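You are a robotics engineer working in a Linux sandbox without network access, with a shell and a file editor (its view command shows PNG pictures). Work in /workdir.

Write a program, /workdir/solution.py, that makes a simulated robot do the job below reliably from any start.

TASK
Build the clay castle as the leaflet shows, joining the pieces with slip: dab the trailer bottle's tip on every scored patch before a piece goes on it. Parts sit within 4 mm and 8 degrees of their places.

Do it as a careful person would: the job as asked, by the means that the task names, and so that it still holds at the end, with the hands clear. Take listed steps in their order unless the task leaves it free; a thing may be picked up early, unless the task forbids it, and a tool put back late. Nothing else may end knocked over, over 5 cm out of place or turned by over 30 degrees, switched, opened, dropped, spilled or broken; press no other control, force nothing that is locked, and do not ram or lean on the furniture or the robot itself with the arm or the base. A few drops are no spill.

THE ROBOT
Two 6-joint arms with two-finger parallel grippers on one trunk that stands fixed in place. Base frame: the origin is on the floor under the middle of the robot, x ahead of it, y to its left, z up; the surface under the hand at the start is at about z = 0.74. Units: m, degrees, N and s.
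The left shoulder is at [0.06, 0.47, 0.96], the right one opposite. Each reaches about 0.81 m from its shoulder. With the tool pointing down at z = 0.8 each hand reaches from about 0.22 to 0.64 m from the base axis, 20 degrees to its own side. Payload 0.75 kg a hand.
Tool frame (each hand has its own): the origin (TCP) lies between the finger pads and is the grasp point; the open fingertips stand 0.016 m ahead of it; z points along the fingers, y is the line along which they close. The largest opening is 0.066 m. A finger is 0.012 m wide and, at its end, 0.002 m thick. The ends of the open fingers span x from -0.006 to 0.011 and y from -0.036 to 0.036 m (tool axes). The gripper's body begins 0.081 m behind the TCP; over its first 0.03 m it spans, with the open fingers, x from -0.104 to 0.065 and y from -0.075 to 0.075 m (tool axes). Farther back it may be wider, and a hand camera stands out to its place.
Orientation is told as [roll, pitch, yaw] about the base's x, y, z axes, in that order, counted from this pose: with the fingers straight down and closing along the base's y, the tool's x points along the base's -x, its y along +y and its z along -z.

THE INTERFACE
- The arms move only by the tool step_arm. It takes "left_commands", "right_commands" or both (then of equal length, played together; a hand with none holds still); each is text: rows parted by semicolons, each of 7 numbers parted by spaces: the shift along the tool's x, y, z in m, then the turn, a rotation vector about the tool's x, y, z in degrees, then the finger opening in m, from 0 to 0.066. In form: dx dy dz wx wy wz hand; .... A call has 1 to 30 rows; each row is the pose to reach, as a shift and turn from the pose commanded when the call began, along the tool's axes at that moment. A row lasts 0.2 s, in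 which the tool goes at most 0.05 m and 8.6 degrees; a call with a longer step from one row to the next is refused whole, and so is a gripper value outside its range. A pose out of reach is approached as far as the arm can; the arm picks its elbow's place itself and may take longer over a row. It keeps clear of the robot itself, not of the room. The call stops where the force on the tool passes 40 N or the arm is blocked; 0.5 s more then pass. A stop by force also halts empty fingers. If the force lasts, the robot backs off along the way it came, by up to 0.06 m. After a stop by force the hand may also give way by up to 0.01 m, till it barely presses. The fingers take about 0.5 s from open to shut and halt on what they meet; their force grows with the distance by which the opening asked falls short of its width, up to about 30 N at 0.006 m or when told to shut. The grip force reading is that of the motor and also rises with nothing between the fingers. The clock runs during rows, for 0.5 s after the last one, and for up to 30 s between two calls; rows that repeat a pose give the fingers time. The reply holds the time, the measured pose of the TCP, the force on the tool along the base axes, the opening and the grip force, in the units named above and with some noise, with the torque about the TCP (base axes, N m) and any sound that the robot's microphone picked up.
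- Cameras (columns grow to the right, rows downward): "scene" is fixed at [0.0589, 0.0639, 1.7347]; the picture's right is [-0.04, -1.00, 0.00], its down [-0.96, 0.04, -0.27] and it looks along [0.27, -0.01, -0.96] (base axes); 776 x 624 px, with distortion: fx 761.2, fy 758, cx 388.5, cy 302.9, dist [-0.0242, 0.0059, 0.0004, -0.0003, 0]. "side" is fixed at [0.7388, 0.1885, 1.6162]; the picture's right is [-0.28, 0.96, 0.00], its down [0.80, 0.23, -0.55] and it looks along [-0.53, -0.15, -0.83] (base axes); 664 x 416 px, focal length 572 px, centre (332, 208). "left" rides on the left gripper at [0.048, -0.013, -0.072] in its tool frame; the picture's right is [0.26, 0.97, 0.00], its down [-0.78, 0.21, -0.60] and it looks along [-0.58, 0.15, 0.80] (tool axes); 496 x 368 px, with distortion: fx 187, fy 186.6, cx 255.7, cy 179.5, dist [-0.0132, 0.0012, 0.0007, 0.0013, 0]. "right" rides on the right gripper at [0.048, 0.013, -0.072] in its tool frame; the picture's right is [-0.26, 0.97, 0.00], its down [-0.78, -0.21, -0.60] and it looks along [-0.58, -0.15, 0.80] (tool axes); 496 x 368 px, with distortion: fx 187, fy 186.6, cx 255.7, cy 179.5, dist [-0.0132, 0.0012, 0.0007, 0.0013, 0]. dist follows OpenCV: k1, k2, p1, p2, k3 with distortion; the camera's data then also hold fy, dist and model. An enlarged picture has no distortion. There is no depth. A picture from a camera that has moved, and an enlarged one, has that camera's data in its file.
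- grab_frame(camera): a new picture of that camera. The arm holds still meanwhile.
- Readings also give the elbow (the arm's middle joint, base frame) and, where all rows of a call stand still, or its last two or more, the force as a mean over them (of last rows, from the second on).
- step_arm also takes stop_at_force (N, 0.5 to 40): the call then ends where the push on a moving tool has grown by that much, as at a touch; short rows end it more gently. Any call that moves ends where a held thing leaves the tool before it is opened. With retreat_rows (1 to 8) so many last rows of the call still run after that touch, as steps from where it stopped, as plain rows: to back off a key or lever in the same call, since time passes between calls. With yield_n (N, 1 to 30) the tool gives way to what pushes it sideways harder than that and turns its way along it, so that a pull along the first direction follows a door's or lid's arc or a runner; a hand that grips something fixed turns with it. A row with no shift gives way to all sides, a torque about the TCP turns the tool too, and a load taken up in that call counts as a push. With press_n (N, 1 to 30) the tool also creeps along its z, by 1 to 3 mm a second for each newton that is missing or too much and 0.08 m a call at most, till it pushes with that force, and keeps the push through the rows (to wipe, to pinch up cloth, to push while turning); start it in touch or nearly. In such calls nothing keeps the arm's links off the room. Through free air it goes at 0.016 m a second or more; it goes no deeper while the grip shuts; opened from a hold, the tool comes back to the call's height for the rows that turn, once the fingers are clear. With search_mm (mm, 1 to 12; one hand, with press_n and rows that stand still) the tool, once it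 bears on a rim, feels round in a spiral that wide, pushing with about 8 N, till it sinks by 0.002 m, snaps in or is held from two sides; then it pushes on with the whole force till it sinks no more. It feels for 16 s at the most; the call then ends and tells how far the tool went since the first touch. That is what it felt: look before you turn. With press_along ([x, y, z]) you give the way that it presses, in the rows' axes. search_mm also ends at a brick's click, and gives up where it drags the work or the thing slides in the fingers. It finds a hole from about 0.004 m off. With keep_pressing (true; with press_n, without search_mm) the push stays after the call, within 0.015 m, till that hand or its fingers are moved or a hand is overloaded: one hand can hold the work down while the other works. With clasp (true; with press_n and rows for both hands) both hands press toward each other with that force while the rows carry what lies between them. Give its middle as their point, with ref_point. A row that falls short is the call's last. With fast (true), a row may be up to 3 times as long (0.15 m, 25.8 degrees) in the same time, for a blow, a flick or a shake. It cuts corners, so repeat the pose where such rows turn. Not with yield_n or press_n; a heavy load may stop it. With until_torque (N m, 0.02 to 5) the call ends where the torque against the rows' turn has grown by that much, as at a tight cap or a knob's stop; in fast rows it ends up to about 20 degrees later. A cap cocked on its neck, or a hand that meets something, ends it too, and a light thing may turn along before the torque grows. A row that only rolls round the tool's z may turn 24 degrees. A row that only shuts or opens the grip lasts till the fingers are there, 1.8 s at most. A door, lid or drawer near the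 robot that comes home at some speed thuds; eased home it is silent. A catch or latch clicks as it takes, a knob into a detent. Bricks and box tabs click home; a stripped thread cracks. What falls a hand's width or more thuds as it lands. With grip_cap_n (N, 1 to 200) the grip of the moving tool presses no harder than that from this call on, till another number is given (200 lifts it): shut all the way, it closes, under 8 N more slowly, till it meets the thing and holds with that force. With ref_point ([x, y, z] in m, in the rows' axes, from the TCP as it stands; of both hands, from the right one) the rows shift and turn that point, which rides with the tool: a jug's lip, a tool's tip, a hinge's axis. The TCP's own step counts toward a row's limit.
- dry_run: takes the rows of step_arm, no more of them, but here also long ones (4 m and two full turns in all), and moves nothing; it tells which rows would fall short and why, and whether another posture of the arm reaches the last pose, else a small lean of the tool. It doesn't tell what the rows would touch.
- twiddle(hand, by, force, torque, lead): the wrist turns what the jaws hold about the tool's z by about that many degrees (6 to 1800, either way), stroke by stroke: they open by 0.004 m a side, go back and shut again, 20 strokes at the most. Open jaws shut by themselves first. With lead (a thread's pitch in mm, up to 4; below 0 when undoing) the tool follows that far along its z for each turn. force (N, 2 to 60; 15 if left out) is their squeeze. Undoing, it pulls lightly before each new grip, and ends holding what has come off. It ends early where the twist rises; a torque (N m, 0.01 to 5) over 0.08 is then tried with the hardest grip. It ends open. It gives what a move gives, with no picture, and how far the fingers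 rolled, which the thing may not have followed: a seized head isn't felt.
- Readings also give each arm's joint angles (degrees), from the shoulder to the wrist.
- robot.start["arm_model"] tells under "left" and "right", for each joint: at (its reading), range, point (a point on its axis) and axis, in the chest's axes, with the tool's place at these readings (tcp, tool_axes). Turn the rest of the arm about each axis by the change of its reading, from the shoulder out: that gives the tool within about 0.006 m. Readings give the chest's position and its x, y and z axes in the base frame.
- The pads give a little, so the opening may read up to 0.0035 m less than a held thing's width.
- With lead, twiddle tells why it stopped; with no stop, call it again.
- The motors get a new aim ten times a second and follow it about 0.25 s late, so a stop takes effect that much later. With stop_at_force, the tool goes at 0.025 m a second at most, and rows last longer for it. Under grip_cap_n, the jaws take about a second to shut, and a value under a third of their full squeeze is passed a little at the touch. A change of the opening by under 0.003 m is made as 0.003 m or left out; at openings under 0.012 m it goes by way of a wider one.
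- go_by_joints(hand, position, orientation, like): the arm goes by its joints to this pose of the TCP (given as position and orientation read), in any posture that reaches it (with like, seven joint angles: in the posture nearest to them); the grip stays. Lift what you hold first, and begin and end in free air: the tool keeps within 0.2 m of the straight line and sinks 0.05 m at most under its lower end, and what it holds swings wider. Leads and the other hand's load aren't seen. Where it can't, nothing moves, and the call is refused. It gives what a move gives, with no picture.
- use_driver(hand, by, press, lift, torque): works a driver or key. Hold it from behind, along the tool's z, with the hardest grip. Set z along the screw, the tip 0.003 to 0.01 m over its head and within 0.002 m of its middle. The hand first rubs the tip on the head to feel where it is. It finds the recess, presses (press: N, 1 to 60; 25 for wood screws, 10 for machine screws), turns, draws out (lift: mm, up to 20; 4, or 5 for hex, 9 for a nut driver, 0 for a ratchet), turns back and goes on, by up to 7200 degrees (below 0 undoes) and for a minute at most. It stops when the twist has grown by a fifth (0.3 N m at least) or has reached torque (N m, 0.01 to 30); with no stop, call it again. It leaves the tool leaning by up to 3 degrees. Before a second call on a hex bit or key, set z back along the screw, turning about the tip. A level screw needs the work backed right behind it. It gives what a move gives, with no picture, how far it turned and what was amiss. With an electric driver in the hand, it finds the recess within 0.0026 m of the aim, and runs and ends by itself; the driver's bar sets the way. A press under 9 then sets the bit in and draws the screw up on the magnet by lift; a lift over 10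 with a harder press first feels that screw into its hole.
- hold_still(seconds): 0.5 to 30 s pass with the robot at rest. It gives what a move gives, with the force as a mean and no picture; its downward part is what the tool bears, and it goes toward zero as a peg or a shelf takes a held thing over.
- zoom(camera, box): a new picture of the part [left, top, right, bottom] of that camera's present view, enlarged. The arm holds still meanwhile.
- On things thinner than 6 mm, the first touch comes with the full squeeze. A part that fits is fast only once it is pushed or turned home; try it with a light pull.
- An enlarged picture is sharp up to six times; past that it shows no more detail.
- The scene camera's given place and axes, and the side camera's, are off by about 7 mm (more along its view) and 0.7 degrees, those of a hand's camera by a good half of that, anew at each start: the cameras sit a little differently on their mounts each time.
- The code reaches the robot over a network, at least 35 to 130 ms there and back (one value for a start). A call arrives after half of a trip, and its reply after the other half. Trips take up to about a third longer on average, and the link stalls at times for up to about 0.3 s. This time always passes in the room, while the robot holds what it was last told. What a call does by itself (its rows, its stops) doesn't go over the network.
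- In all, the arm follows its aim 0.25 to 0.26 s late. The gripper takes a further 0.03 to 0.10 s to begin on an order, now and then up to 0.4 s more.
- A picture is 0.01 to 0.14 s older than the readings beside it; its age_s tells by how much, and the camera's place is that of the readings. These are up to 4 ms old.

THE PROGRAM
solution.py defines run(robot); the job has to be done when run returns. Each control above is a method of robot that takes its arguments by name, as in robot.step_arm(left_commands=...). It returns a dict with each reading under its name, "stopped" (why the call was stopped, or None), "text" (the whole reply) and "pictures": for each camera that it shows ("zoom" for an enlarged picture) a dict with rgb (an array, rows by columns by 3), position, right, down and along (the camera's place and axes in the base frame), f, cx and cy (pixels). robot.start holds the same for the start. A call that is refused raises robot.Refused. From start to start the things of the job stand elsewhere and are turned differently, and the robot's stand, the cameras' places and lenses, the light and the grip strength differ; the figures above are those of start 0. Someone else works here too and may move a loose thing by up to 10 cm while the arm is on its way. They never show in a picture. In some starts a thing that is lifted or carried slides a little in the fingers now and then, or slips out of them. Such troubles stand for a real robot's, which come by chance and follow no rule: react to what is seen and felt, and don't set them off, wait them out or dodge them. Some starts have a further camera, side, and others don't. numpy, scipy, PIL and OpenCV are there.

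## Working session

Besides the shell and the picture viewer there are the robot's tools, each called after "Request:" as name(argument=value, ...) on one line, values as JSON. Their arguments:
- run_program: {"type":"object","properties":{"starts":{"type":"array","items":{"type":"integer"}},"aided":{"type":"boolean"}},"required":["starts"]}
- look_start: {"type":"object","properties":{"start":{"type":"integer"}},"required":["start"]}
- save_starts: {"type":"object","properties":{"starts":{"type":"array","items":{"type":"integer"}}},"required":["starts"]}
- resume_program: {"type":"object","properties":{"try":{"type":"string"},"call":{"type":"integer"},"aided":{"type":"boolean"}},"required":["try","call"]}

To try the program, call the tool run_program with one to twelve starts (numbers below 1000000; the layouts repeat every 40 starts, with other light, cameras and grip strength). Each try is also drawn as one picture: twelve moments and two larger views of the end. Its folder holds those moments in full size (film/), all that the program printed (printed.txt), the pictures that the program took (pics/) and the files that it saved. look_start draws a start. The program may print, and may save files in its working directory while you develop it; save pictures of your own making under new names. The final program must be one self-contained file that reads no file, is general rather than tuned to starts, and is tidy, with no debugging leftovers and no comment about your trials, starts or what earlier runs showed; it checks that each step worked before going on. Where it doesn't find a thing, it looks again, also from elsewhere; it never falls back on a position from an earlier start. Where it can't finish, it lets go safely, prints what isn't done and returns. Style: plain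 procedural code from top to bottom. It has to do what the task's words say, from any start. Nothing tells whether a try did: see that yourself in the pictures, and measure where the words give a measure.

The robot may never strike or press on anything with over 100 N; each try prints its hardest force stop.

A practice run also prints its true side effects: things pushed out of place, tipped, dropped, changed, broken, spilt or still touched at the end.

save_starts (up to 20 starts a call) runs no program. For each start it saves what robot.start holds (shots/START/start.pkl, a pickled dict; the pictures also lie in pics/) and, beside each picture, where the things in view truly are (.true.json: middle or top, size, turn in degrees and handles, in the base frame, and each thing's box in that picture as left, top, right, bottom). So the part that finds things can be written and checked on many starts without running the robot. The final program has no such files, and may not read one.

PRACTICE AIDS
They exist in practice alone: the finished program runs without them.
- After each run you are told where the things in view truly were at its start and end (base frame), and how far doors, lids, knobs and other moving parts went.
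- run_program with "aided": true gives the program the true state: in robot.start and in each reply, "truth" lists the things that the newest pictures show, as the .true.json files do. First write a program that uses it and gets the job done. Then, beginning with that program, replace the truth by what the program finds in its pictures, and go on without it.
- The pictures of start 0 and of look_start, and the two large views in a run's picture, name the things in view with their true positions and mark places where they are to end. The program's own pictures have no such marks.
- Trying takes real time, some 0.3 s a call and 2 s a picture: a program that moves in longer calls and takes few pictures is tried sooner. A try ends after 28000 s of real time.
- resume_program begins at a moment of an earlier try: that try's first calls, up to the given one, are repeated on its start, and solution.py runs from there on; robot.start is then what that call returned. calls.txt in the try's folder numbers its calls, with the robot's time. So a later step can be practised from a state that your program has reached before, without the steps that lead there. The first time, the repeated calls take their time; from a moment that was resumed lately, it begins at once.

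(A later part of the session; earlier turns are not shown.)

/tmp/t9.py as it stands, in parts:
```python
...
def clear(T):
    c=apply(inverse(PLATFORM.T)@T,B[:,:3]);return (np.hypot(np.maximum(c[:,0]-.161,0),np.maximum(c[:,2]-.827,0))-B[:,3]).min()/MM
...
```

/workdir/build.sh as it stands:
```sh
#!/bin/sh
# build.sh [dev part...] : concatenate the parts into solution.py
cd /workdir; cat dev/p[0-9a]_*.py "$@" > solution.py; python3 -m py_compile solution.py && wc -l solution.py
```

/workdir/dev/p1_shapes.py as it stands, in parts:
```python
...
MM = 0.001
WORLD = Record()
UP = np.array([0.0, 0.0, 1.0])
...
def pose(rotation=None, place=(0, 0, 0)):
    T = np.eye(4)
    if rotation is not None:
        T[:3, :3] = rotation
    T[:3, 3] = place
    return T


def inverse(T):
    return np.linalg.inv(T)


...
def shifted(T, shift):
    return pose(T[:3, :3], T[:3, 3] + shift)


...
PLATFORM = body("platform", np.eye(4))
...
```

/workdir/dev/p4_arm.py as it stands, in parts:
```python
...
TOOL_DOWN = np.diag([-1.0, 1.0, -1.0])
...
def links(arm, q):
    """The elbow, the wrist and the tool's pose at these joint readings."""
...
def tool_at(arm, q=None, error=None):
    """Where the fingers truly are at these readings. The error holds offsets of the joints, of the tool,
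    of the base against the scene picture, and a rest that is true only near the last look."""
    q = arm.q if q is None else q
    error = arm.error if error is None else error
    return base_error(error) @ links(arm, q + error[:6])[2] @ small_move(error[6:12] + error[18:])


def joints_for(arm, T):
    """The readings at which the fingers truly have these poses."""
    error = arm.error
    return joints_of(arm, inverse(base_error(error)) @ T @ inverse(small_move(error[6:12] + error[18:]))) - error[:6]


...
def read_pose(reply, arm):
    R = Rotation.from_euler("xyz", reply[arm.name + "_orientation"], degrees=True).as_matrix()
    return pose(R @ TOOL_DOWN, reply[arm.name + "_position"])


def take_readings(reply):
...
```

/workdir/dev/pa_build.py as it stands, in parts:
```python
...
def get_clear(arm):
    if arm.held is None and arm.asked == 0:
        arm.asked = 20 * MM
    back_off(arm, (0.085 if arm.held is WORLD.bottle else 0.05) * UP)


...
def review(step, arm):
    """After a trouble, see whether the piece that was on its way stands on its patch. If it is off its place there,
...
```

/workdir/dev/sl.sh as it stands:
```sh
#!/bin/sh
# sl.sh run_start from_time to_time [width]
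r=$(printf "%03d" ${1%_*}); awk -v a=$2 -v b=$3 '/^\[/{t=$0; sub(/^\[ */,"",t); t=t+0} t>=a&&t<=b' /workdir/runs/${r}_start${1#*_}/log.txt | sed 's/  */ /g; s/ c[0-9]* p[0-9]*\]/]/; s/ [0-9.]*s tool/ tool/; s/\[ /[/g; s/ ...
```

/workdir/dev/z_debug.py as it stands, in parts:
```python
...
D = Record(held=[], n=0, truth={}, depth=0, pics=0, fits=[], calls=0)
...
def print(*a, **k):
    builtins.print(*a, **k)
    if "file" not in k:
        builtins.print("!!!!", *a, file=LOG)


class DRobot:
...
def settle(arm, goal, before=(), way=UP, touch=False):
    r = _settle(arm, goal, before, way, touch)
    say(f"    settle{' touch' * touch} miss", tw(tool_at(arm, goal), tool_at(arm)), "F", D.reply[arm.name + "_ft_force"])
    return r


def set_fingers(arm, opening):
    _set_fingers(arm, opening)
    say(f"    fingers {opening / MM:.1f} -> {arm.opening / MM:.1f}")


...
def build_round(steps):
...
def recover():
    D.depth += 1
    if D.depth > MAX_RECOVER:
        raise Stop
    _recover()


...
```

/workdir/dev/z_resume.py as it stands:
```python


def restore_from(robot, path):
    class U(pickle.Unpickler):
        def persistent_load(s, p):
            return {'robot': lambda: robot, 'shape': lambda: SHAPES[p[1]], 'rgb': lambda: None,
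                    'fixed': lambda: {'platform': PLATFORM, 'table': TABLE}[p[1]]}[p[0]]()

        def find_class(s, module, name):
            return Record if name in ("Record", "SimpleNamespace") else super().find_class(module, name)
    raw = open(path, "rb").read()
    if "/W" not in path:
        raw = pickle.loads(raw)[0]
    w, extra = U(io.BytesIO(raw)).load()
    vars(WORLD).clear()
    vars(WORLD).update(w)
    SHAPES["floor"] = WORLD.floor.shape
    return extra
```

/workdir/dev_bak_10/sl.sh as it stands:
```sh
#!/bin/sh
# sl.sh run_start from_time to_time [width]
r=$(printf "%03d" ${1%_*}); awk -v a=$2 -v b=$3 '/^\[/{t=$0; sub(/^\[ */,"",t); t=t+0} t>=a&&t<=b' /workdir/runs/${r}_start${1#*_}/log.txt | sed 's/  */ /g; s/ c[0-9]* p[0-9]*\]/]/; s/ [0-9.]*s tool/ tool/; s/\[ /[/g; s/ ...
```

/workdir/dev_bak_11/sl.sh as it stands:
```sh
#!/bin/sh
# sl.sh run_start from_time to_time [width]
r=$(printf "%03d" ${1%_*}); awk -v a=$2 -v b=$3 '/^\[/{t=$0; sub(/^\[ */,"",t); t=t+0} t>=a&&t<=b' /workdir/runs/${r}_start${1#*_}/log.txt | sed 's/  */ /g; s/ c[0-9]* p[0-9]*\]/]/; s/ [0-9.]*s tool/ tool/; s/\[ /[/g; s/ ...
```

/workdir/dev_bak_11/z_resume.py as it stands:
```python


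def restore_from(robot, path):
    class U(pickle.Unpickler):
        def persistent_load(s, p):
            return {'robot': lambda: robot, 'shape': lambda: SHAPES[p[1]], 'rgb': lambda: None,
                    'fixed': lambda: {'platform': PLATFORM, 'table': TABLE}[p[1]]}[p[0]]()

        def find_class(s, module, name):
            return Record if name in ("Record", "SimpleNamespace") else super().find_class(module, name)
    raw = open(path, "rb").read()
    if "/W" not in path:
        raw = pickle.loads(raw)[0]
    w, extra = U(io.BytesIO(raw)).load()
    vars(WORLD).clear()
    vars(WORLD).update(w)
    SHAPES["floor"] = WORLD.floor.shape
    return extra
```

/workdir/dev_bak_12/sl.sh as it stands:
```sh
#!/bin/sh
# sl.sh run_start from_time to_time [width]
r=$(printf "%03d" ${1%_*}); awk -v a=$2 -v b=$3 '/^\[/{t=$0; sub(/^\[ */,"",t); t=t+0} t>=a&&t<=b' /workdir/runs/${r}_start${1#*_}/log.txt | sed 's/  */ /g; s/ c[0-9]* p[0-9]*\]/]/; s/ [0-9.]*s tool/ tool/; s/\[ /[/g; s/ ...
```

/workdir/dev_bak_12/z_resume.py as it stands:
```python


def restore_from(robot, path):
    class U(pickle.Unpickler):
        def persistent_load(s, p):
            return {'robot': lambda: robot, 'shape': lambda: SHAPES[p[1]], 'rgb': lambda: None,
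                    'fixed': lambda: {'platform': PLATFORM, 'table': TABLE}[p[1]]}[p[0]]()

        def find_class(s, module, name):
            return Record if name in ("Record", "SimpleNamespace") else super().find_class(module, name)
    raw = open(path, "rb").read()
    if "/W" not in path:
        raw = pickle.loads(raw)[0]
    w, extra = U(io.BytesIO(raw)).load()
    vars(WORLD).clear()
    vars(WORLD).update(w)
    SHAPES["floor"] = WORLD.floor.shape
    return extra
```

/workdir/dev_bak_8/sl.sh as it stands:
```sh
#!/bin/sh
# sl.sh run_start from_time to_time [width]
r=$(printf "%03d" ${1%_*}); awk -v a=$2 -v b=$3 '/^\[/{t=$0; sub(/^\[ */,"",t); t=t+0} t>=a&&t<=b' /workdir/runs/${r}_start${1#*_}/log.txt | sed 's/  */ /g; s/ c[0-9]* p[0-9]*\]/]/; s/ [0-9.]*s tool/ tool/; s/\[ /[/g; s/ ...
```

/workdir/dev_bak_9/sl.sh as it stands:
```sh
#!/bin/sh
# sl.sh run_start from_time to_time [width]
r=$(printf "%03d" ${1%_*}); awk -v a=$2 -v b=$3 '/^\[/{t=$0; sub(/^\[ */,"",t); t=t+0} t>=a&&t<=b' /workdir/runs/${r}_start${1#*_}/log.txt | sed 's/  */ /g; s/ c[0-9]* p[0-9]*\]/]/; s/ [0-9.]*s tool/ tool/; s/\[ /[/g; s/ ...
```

```bash
cd /workdir/dev; grep -n "lost its hold" -B14 -A4 p*.py | sed -n 1,90p; grep -n "^def " pa_build.py p9_route.py p8_locate.py p6_travel.py p4_arm.py | cut -d: -f1,3 | cut -c1-110
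```

```text
p4_arm.py-117-                        for S in steps)
p4_arm.py-118-        reply = WORLD.robot.step_arm(**{arm.name + "_commands": text}, **options)
p4_arm.py-119-        take_readings(reply)
p4_arm.py-120-        arm.command = arm.command @ steps[-1]
p4_arm.py-121-        arm.command[:3, :3] = Rotation.from_matrix(arm.command[:3, :3]).as_matrix()
p4_arm.py-122-        dropped = arm.held is not None and ("left the tool" in reply["text"] or arm.opening < 3 * MM)
p4_arm.py-123-        if dropped:
p4_arm.py-124-            arm.held.lost, arm.held = True, None
p4_arm.py-125-        if dropped or reply["stopped"] or "out of reach" in reply["text"]:
p4_arm.py-126-            if reply["stopped"]:
p4_arm.py-127-                arm.command, arm.lag = read_pose(reply, arm), np.zeros(6)
p4_arm.py-128-            else:
p4_arm.py-129-                arm.command = links(arm, arm.q - expected_lag(arm, arm.q, arm.way))[2]
p4_arm.py-130-            arm.way, arm.adrift = np.zeros(6), True
p4_arm.py:131:            raise Trouble(f"the {arm.name} hand lost its hold" if dropped else
p4_arm.py-132-                          f"the {arm.name} arm stopped: {reply['stopped'] or 'out of reach'}")
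p4_arm.py-133-
p4_arm.py-134-
p4_arm.py-135-def expected_lag(arm, q, way):
pa_build.py:def clearing_height(piece, tool)
pa_build.py:def closed_grip(piece, tool)
pa_build.py:def close_on(arm, piece, width)
pa_build.py:def pick(piece, carry, measured=False)
pa_build.py:def touch_down(arm, tool, before=())
pa_build.py:def release(arm, place)
pa_build.py:def rise_from(arm, piece)
pa_build.py:def get_clear(arm)
pa_build.py:def hover_over(arm, anchor, places, rise, aside, extras=0.0)
pa_build.py:def held_corners(arm)
pa_build.py:def look_past_load(arm, thing, points, widths)
pa_build.py:def look_at_place(arm, anchor, place)
pa_build.py:def go_over(arm, tool, spots)
pa_build.py:def view_castle(arm, tool)
pa_build.py:def put_down(arm, anchor, places, rise=0.025, extras=0.0)
pa_build.py:def put_away(arm)
pa_build.py:def lay_down(arm)
pa_build.py:def free_hand(arm)
pa_build.py:def move_on_board(piece, carry)
pa_build.py:def clear_away(points, works_without)
pa_build.py:def bring_near(piece, goal, rise, ghosts=())
pa_build.py:def aim_of(step)
pa_build.py:def bring_to_castle(arm, step)
pa_build.py:def set_on_castle(arm, step, place)
pa_build.py:def shows_off_place(arm, piece, place)
pa_build.py:def lift_off(piece, carry)
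pa_build.py:def set_anew(piece, carry, step, place, at_once)
pa_build.py:def join(piece, carry, step)
pa_build.py:def is_near(kind, T, goal, allowed)
pa_build.py:def is_seated(step, seat, allowed)
pa_build.py:def joined_steps()
pa_build.py:def shape_castle()
pa_build.py:def take_in(step, piece, seat)
pa_build.py:def measure_castle(arm, side, loose=())
pa_build.py:def find_seat(arm, step, piece, sides)
pa_build.py:def review(step, arm)
pa_build.py:def dab_spots(patch)
pa_build.py:def tip_in_view(arm, grip)
pa_build.py:def dab_turn(arm, grip, spots, things)
pa_build.py:def bottle_carry(arm, patches, left_out=())
pa_build.py:def look_at_spots(arm, spots)
pa_build.py:def is_bare(view, spot)
pa_build.py:def dab_patch(arm, patch)
pa_build.py:def bring_bottle_home()
pa_build.py:def dab(patches)
pa_build.py:def wait_till(time)
pa_build.py:def leaflet_steps()
pa_build.py:def stays_wet(step, seconds)
pa_build.py:def build_round(steps)
pa_build.py:def recover()
pa_build.py:def begin(robot)
pa_build.py:def work()
pa_build.py:def finish()
pa_build.py:def run(robot)
p9_route.py:def grasps_of(kind)
p9_route.py:def way_out(tool)
p9_route.py:def corridor(tool, opening, others, rise)
p9_route.py:def crowding(tool, width, others, rise, slack=0.0)
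p9_route.py:def roomy_opening(tool, width, others)
p9_route.py:def hand_costs(arm, tools, rise, slack=0.0)
p9_route.py:def cheapest(cost, extra)
p9_route.py:def free_places(piece, others, lying)
p9_route.py:def cheapest_chain(least)
p9_route.py:def askew(tools, angle)
p9_route.py:def chain_through(piece, goals, goal_costs, places, place_costs, rise, others)
p9_route.py:def route(piece, goals, goal_costs, rise, near)
p9_route.py:def best_place(arm, poses, rise, extras=0.0)
p8_locate.py:def board_grid(xs, ys, zs)
p8_locate.py:def plan_of(picture, tiles)
p8_locate.py:def scene_plan()
p8_locate.py:def hand_plan(arm, along)
p8_locate.py:def outline_kind(thing)
p8_locate.py:def take_over(thing, found, survey)
p8_locate.py:def locate(plan, check)
p8_locate.py:def find_things()
p8_locate.py:def bottle_is_home()
p8_locate.py:def aligned(T, piece)
p8_locate.py:def telling_side(piece, sides_seen)
p8_locate.py:def refute(piece)
p8_locate.py:def inspect(piece)
p6_travel.py:def present()
p6_travel.py:def hand_solids(tool, opening)
p6_travel.py:def with_load(arm, tool)
p6_travel.py:def gap(movers, things, far=0.03)
p6_travel.py:def discomfort(arm, tools, slack=0.0)
p6_travel.py:def lifted(arm, q, height)
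p6_travel.py:def steps_between(arm, a, b)
p6_travel.py:def ways_between(arm, a, b)
p6_travel.py:def way_to(arm, goal)
p6_travel.py:def approach(arm, tool)
p6_travel.py:def back_off(arm, shift, gently=False)
p6_travel.py:def park(arm)
p4_arm.py:def shoulder_of(arm)
p4_arm.py:def nearest_arm(point)
p4_arm.py:def links(arm, q)
p4_arm.py:def joints_of(arm, T)
p4_arm.py:def small_move(twist)
p4_arm.py:def base_error(error)
p4_arm.py:def tool_at(arm, q=None, error=None)
p4_arm.py:def joints_for(arm, T)
p4_arm.py:def joint_room(q)
p4_arm.py:def read_pose(reply, arm)
p4_arm.py:def take_readings(reply)
p4_arm.py:def new_arm(name, start)
p4_arm.py:def send(arm, poses, **options)
p4_arm.py:def expected_lag(arm, q, way)
p4_arm.py:def drive(arm, legs)
p4_arm.py:def raised(arm, q, shift)
p4_arm.py:def settle(arm, goal, before=(), way=UP, touch=False)
p4_arm.py:def set_fingers(arm, opening)
```

```bash
cd /workdir/dev; sed -n 228,354p pa_build.py; sed -n '/^def build_round/,$p' pa_build.py
```

```text
        return np.linalg.norm((points - place)[:, :2], axis=1).min()

    loose = sorted((t for t in present() if among(t, WORLD.pieces)), key=lambda t: distance(middle_of(t)))
    for count, blocker in enumerate(loose[:6], 1):
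        if works_without(loose[:count]):
            inspect(blocker)
            near = without(present(), blocker)
            places, costs = free_places(blocker, near, False)
            costs += [12 * max(1 - distance(T[:3, 3]) / 0.17, 0) for T in places]
            carry = route(blocker, places, costs, 0.04, near) if len(places) else None
            if carry:
                move_on_board(blocker, carry)
            return carry is not None
    return False


def bring_near(piece, goal, rise, ghosts=()):
    """Set a piece down anew, as often as needed, till one carry takes it to the goal. Gives that carry.

    ghosts stand in for pieces that will be in the castle by then."""
    def route_without(pieces):
        return route(piece, [goal], [0], rise, without(present(), piece, *pieces) + list(ghosts))

    for _ in range(7):
        inspect(piece)
        carry = route_without([])
        if carry is None:
            if not clear_away(np.array([middle_of(piece), goal[:3, 3]]), route_without):
                break
        elif carry.last:
            return carry
        else:
            move_on_board(piece, carry)
    piece.lost, piece.leeway = True, min(piece.leeway + 2 * MM, 6 * MM)
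    raise Trouble(f"no grasp takes the {piece.kind} to its place")


def aim_of(step):
    """The step's place, drawn half way toward where the pieces under it sit, and kept clear of those beside it."""
    offsets = [patch.under.seat[:3, 3] - patch.under.place[:3, 3] for patch in step.patches]
    aim = shifted(step.place, np.mean(offsets, 0) * [0.5, 0.5, 0])
    beside = [body(other.kind, other.seat) for other in joined_steps() if other.place[2, 3] == step.place[2, 3]]
    for _ in range(3):
        if gap([body(step.kind, aim)], beside) < 1.1 * MM:
            aim = shifted(aim, step.aside / 10)
    return aim


def bring_to_castle(arm, step):
    """Carry the held piece to just above its place in the castle, and look. Gives that place."""
    piece, floor = arm.held, WORLD.floor
    place = hover_over(arm, floor, aim_of(step) @ likes_of(piece.shape), step.rise, step.aside)
    tool = floor.T @ place @ inverse(arm.grip)
    beside = joints_for(arm, shifted(tool, 20 * MM * UP + floor.T[:3, :3] @ step.aside))
    if settle(arm, joints_for(arm, shifted(tool, 6 * MM * UP)), [(beside, 1 + int(step.rise / 0.012))]) > 10 * MM:
        raise Trouble(f"the {piece.kind} met something on its way down")
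    look_at_place(arm, floor, place)
    if not stays_wet(step, 0):
        raise Trouble(f"the slip for the {piece.kind} has dried")
    return place


def set_on_castle(arm, step, place):
    """Set the held piece on its place and let go. The slip soon takes hold, so it is lifted again only if the arm
    has brought it down well askew."""
    piece, floor = arm.held, WORLD.floor
    lead = (shoulder_of(arm) - floor.T[:3, 3]) * [1, 1, 0] / 1400  # Pressing bends the arm outward.
    slack = step.slack if joined_steps() else 0.9 * MM  # The bare floor is so light that the slip may lift it along.
    for allowed in np.array([1.5, 2.0, 3.0, np.inf]) * MM + slack:
        height = touch_down(arm, shifted(floor.T @ place @ inverse(arm.grip), lead))
        if height > 12 * MM:
            raise Trouble(f"the {piece.kind} met something on its way down")
        if abs(height) > 3.5 * MM and allowed < np.inf:  # The touch tells better than the pictures how low it hangs.
            arm.grip = arm.first_grip = inverse(tool_at(arm)) @ shifted(tool_at(arm) @ arm.grip, -height * UP)
            arm.jolted = True
            look_at_place(arm, floor, place)
        elif is_near(piece.kind, tool_at(arm) @ arm.grip, floor.T @ place, allowed):
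            break
        else:
            lead = np.clip(lead - 0.4 * (tool_at(arm) @ arm.grip - floor.T @ place)[:3, 3] * [1, 1, 0], -2 * MM, 2 * MM)
    release(arm, floor.T @ place)


def shows_off_place(arm, piece, place):
    """Whether a look past the opened fingers shows the piece clearly, and off this place."""
    try:
        look(arm, [piece, WORLD.floor], corners_of(piece, WORLD.floor), 0.55, widths=4 * [1])
    except Trouble:
        return False
    return piece.seen > 90 and not is_near(piece.kind, piece.T, WORLD.floor.T @ place, 2.5 * MM)


def lift_off(piece, carry):
    """Take a piece off the castle again. If its slip has set, the castle comes along and is put back: False."""
    arm, floor = carry.arm, WORLD.floor
    pick(piece, carry, True)
    place, rest, grip = piece.T, floor.T, arm.grip
    try:
        look(arm, [floor], np.vstack([held_corners(arm), corners_of(floor)]), 0.55, widths=4 * [1])
        free = miss_of(floor.T, rest)[0] < 1.6 * MM
    except Trouble:
        free = False
    if not free:
        floor.T, arm.grip = rest, grip
        settle(arm, joints_for(arm, place @ inverse(grip)), touch=True)
        release(arm, place)
    return free


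def set_anew(piece, carry, step, place, at_once):
    """Take the piece again, at once or with a new grasp, and set it on its place. False if its slip has set."""
    arm, free = carry.arm, True
    try:
        if at_once:
            close_on(arm, piece, carry.width)
        else:
            free = lift_off(piece, carry)
        if free:
            set_on_castle(arm, step, place)
    except Trouble as trouble:
        if not piece.lost:
            raise
        print(f"{WORLD.time:.0f} s: {trouble}")
    rise_from(arm, piece)
    return free


def build_round(steps):
    """Lay the round's pieces ready, dab their patches, and join as many as the slip stays wet for."""
    if steps[0].tried is not None:
        return review(steps[0], nearest_arm(apply(WORLD.floor.T, steps[0].place[:3, 3])))
    for piece in WORLD.pieces:
        if not piece.lost:
            inspect(piece)
    chosen, ghosts = [], []
    for step in steps:
        goal = WORLD.floor.T @ step.place
        free = [t for t in without(WORLD.pieces, *chosen) if t.kind == step.kind and not t.lost]
        if not free:
            raise Trouble(f"a {step.kind} is not found")
        chosen.append(min(free, key=lambda t: np.linalg.norm(t.T[:3, 3] - goal[:3, 3])))
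        bring_near(chosen[-1], goal, step.rise, ghosts)
        ghosts.append(body(step.kind, goal))
    if not stays_wet(steps[0], CARRY_TIME):
        dab([patch for step in steps for patch in step.patches])
    for step, piece in zip(steps, chosen):
        if not stays_wet(step, CARRY_TIME):
            return
        join(piece, bring_near(piece, WORLD.floor.T @ step.place, step.rise), step)


def recover():
    """At the start and after a trouble: get the hands out of the work, see where everything is, and free the hands."""
    for arm in WORLD.arms:
        arm.jolted = True
        if not arm.parked:
            get_clear(arm)
    find_things()
    for arm in WORLD.arms:
        if arm.held is not None:
            for step in itertools.chain(*WORLD.rounds):
                step.tried = None if step.tried is arm.held else step.tried
            free_hand(arm)
    for thing in (WORLD.floor, WORLD.stand, WORLD.bottle):
        if thing.lost:
            raise Trouble(f"the {thing.kind} is not found")


def begin(robot):
    WORLD.robot, WORLD.board, WORLD.leaflet = robot, None, None
    WORLD.arms = [new_arm(name, robot.start) for name in ("left", "right")]
    take_readings(robot.start)
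    WORLD.things = [body(kind, np.eye(4)) for kind in ("floor", "stand", "bottle", *LONG_WALLS, "roof", "turret",
                                                       "spire", *2 * ["short wall", "tower", "cone"])]
    for thing in WORLD.things:
        thing.lost = True
    WORLD.floor, WORLD.stand, WORLD.bottle, *WORLD.pieces = WORLD.things
    WORLD.fixtures, WORLD.refuted = [TABLE, PLATFORM], []
    WORLD.rounds = leaflet_steps()


def work():
    """Do what is still to do, from wherever the job stands."""
    for arm in WORLD.arms:
        if arm.looks < 3:
            use_arm(arm)
    near = pose(TOOL_DOWN, (0.22, 0, 0.8))  # The arms tell where the robot's own platform is in the scene's frame.
    PLATFORM.T[0, 3] = near[0, 3] - np.mean([links(arm, joints_for(arm, near))[2][0, 3] for arm in WORLD.arms])
    for steps in WORLD.rounds:
        while steps[-1].joined is None:
            build_round([step for step in steps if step.joined is None])
    bring_bottle_home()


def finish():
    """Leave the hands empty and clear of the work, let the last join set, and tell what is not done."""
    for arm, _ in itertools.product(WORLD.arms, range(3)):
        try:
            if arm.held is not None:
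                free_hand(arm)
            park(arm)
        except (Trouble, WORLD.robot.Refused, ValueError) as trouble:
            print(f"{WORLD.time:.0f} s: {trouble}")
    steps = list(itertools.chain(*WORLD.rounds))
    wait_till(max(step.joined or 0 for step in steps) + SETTING_TIME)
    for step in steps:
        if not (step.joined and is_seated(step, step.seat, 4.2 * MM)):
            print(f"Not done: a {step.kind} {'sits off its place' if step.joined else 'is not on the castle'}.")
    if WORLD.bottle.lost or not bottle_is_home():
        print("Not done: the bottle is not in its stand.")


def run(robot):
    begin(robot)
    for _ in range(20):
        try:
            recover()
            work()
            break
        except (Trouble, robot.Refused, ValueError) as trouble:
            print(f"{WORLD.time:.0f} s: {trouble}")
    finish()
```

```bash
cd /workdir; cat > /tmp/res.py <<'EOF'


def run(robot):
    robot = DRobot(robot)
    arm, (piece,), *_ = restore_from(robot, "/workdir/runs/065_start6167/L072.pkl")
    grip = inverse(tool_at(arm)) @ piece.T
    PLATFORM.T[0, 3] = 0.22 - np.mean([links(a, joints_for(a, pose(TOOL_DOWN, (0.22, 0, 0.8))))[2][0, 3] for a in WORLD.arms])
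    take_readings(robot.start)
    arm.command, arm.asked, arm.lag, arm.way, arm.adrift = read_pose(robot.start, arm), 0.0, np.zeros(6), np.zeros(6), True
    arm.failed_grasps.clear()
    step = WORLD.rounds[1][0]
    goal = WORLD.floor.T @ step.place
    T = tool_at(arm) @ grip
    print("opening", arm.opening, "piece-goal", (T - goal)[:3, 3])
    tool = shifted(tool_at(arm), goal[:3, 3] - T[:3, 3] + [0.002, 0.005, 0.012])
    settle(arm, joints_for(arm, shifted(tool, 0.02 * UP)))
    settle(arm, joints_for(arm, tool))
    set_fingers(arm, 0.066)
    piece.lost = True
    step.tried, D.last_release = piece, None
    get_clear(arm)
    review(step, arm)
    for n in range(4):
        try:
            recover()
            while WORLD.rounds[1][0].joined is None:
                build_round(WORLD.rounds[1])
            break
        except Trouble as trouble:
            print(f"{WORLD.time:.0f} s: {trouble}")
    print("seat", step.joined, (step.seat - step.place)[:3, 3] / MM)
EOF
./build.sh dev/z_debug.py dev/z_resume.py /tmp/res.py
```

```text
2956 solution.py
```

Request:
resume_program(try="runs/065_start6167", call=244, aided=true)

```text
start 6167: the program ran to its end; ended at 463 s after 26 calls; force stops 0; side effects: none; picture: runs/068_start6167/film.png
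truly, at the start (base frame, m): castle floor middle [0.418, -0.07, 0.753], turned -90.0 degrees; gate wall middle [0.373, 0.12, 0.776], turned -90.0 degrees; window wall middle [0.445, 0.105, 0.776], turned -90.0 degrees; short wall middle [0.266, -0.047, 0.776], turned 63.0 degrees; round tower middle [0.258, 0.25, 0.783], turned -80.0 degrees; cone roof middle [0.344, -0.212, 0.769], turned -11.0 degrees; short wall middle [0.391, 0.047, 0.776], turned 175.0 degrees; round tower middle [0.475, 0.205, 0.783], turned -34.0 degrees; cone roof middle [0.256, -0.263, 0.769], turned -90.0 degrees; battlement roof middle [0.425, -0.248, 0.758], turned -90.0 degrees; square turret middle [0.311, 0.144, 0.762], turned -61.0 degrees; pyramid spire middle [0.361, -0.283, 0.765], turned 3.0 degrees; slip trailer bottle middle [0.395, -0.355, 0.829], turned -90.0 degrees; trailer stand middle [0.395, -0.355, 0.786], turned -90.0 degrees; clay pieces board middle [0.365, -0.07, 0.744], turned -90.0 degrees; castle leaflet middle [0.622, -0.09, 0.873], turned -90.0 degrees
truly, at the end (base frame, m): castle floor middle [0.414, -0.073, 0.753], turned -90.0 degrees; gate wall middle [0.398, -0.073, 0.786], turned -90.0 degrees; window wall middle [0.442, -0.072, 0.786], turned -90.0 degrees; short wall middle [0.42, -0.111, 0.786], turned -1.0 degrees; round tower middle [0.258, 0.25, 0.783], turned -80.0 degrees; cone roof middle [0.344, -0.212, 0.769], turned -11.0 degrees; short wall middle [0.42, -0.036, 0.786], turned 179.0 degrees; round tower middle [0.475, 0.205, 0.783], turned -34.0 degrees; cone roof middle [0.256, -0.263, 0.769], turned -90.0 degrees; battlement roof middle [0.421, -0.068, 0.825], turned -88.0 degrees; square turret middle [0.311, 0.144, 0.762],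 turned -61.0 degrees; pyramid spire middle [0.361, -0.283, 0.765], turned 3.0 degrees; slip trailer bottle middle [0.394, -0.356, 0.829], turned -89.0 degrees; black engobe brush middle [0.518, 0.65, 0.746], turned -88.0 degrees; trailer stand middle [0.394, -0.355, 0.786], turned -90.0 degrees; slip brush middle [0.518, 0.42, 0.746], turned -93.0 degrees
truly, parts that move: right table drawer slides from 0 (shut) to 320 (open) mm: 0 at the start, 0 to 0 on the way, 0 at the end
opening 0.0571 piece-goal [-0.  0. -0.]
seat 455.6 [-4.3  1.6  0.1]
```

```bash
cd /workdir/dev; sh sl.sh 68_6167 400 600 220 | head -50; sed -n 244,275p ../runs/068_start6167/calls.txt | tr '\n' ';'
```

```text
[432] miss [2.8 3.2 6.8][1.2 -1.1 0.1] F [0.0, 0.8, 1.1]
[434] miss [0.2 -1.2 0.1][0.1 0.4 -0.3] F [1.9, 1.1, 1.3]
[434] fingers 66.0 -> 66.0
[436] review roof
[436] measure_castle -1
[438] L1 r q0.67 h tool[-0.1 -1.4 -0.7][0.2 0.1 0.1] roof(361,0.69,0.62)[1.2 3.5 0.][0 0 2.5] floor(301,0.74,0.66)[-0.2 -0.9 -0.][-0.1 0 -0.1] true-mine [-1.1 0.7 2.5]
[438] SEAT roof off [-4.3 1.6] true-mine [-1.3 0.7 2.5]
[438] pick roof right tilt 0 at [426.7 -77.1 813.4] cost 2.5 AGAIN
[445] miss [-0.3 1.7 1.2][-0.2 -0.4 0.3] F [0.9, 0.1, 1.7]
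[445] L2 r q0.82 h tool[0.1 -1.3 -0.4][0.2 0.2 -0.]
[447] miss [0.3 -0.2 1.1][0.1 0.1 0.1] F [0.6, -0.1, 1.7]
[448] fingers 0.0 -> 57.1
[450] L3 r q0.38 h0.64/0.64 tool[0 0. 0.][0 0 0.] floor(44,0.44,0.10)[0. 0. 0.][0. 0. 0.] held(554)[-0.2 0.1 -0.][0.2 -2.6 0.5] true-mine [2.8 4. -16.9]
[452] touch miss [-3.6 -2.4 0.6][-0.4 0.6 -0.3] F [-0.5, -0.5, 8.8]
[454] fingers 66.0 -> 66.0
[454] lift_off -> STUCK 0.5s
[456] take_in roof age [76, 59]
[456] recover 
[462] P4 0.3s lost [] tipped [('bottle', 0), ('tower', 1), ('tower', 1), ('cone', 1)] unknown []
!!!! seat 455.6 [-4.3 1.6 0.1]
244 429.0 s step_arm;245 431.6 s step_arm;246 433.7 s step_arm;247 434.5 s step_arm;248 435.9 s step_arm;249 437.8 s step_arm;250 437.9 s zoom;251 444.6 s step_arm;252 444.6 s zoom;253 446.9 s step_arm;254 448.5 s step_arm;255 449.9 s step_arm;256 450.0 s zoom;257 452.5 s step_arm;258 453.2 s step_arm;259 454.2 s step_arm;260 455.6 s step_arm;261 456.9 s step_arm;262 461.9 s step_arm;263 462.0 s grab_frame;264 462.1 s zoom;265 462.1 s zoom;266 462.2 s zoom;267 462.3 s zoom;268 462.4 s zoom;269 462.4 s zoom;270 462.5 s zoom;
```

```bash
cd /workdir; ./build.sh; awk 'length>120' solution.py | wc -l; grep -n "open(\|pickle\|truth\|import " solution.py; cp -r dev dev_bak_13; cp solution.py /workdir/dev/final_candidate_1.txt
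```

```text
2590 solution.py
0
6:import itertools
7:from types import SimpleNamespace as Record
9:import cv2
10:import numpy as np
11:from scipy.linalg import eigvalsh
12:from scipy.spatial import ConvexHull
13:from scipy.spatial.transform import Rotation
```

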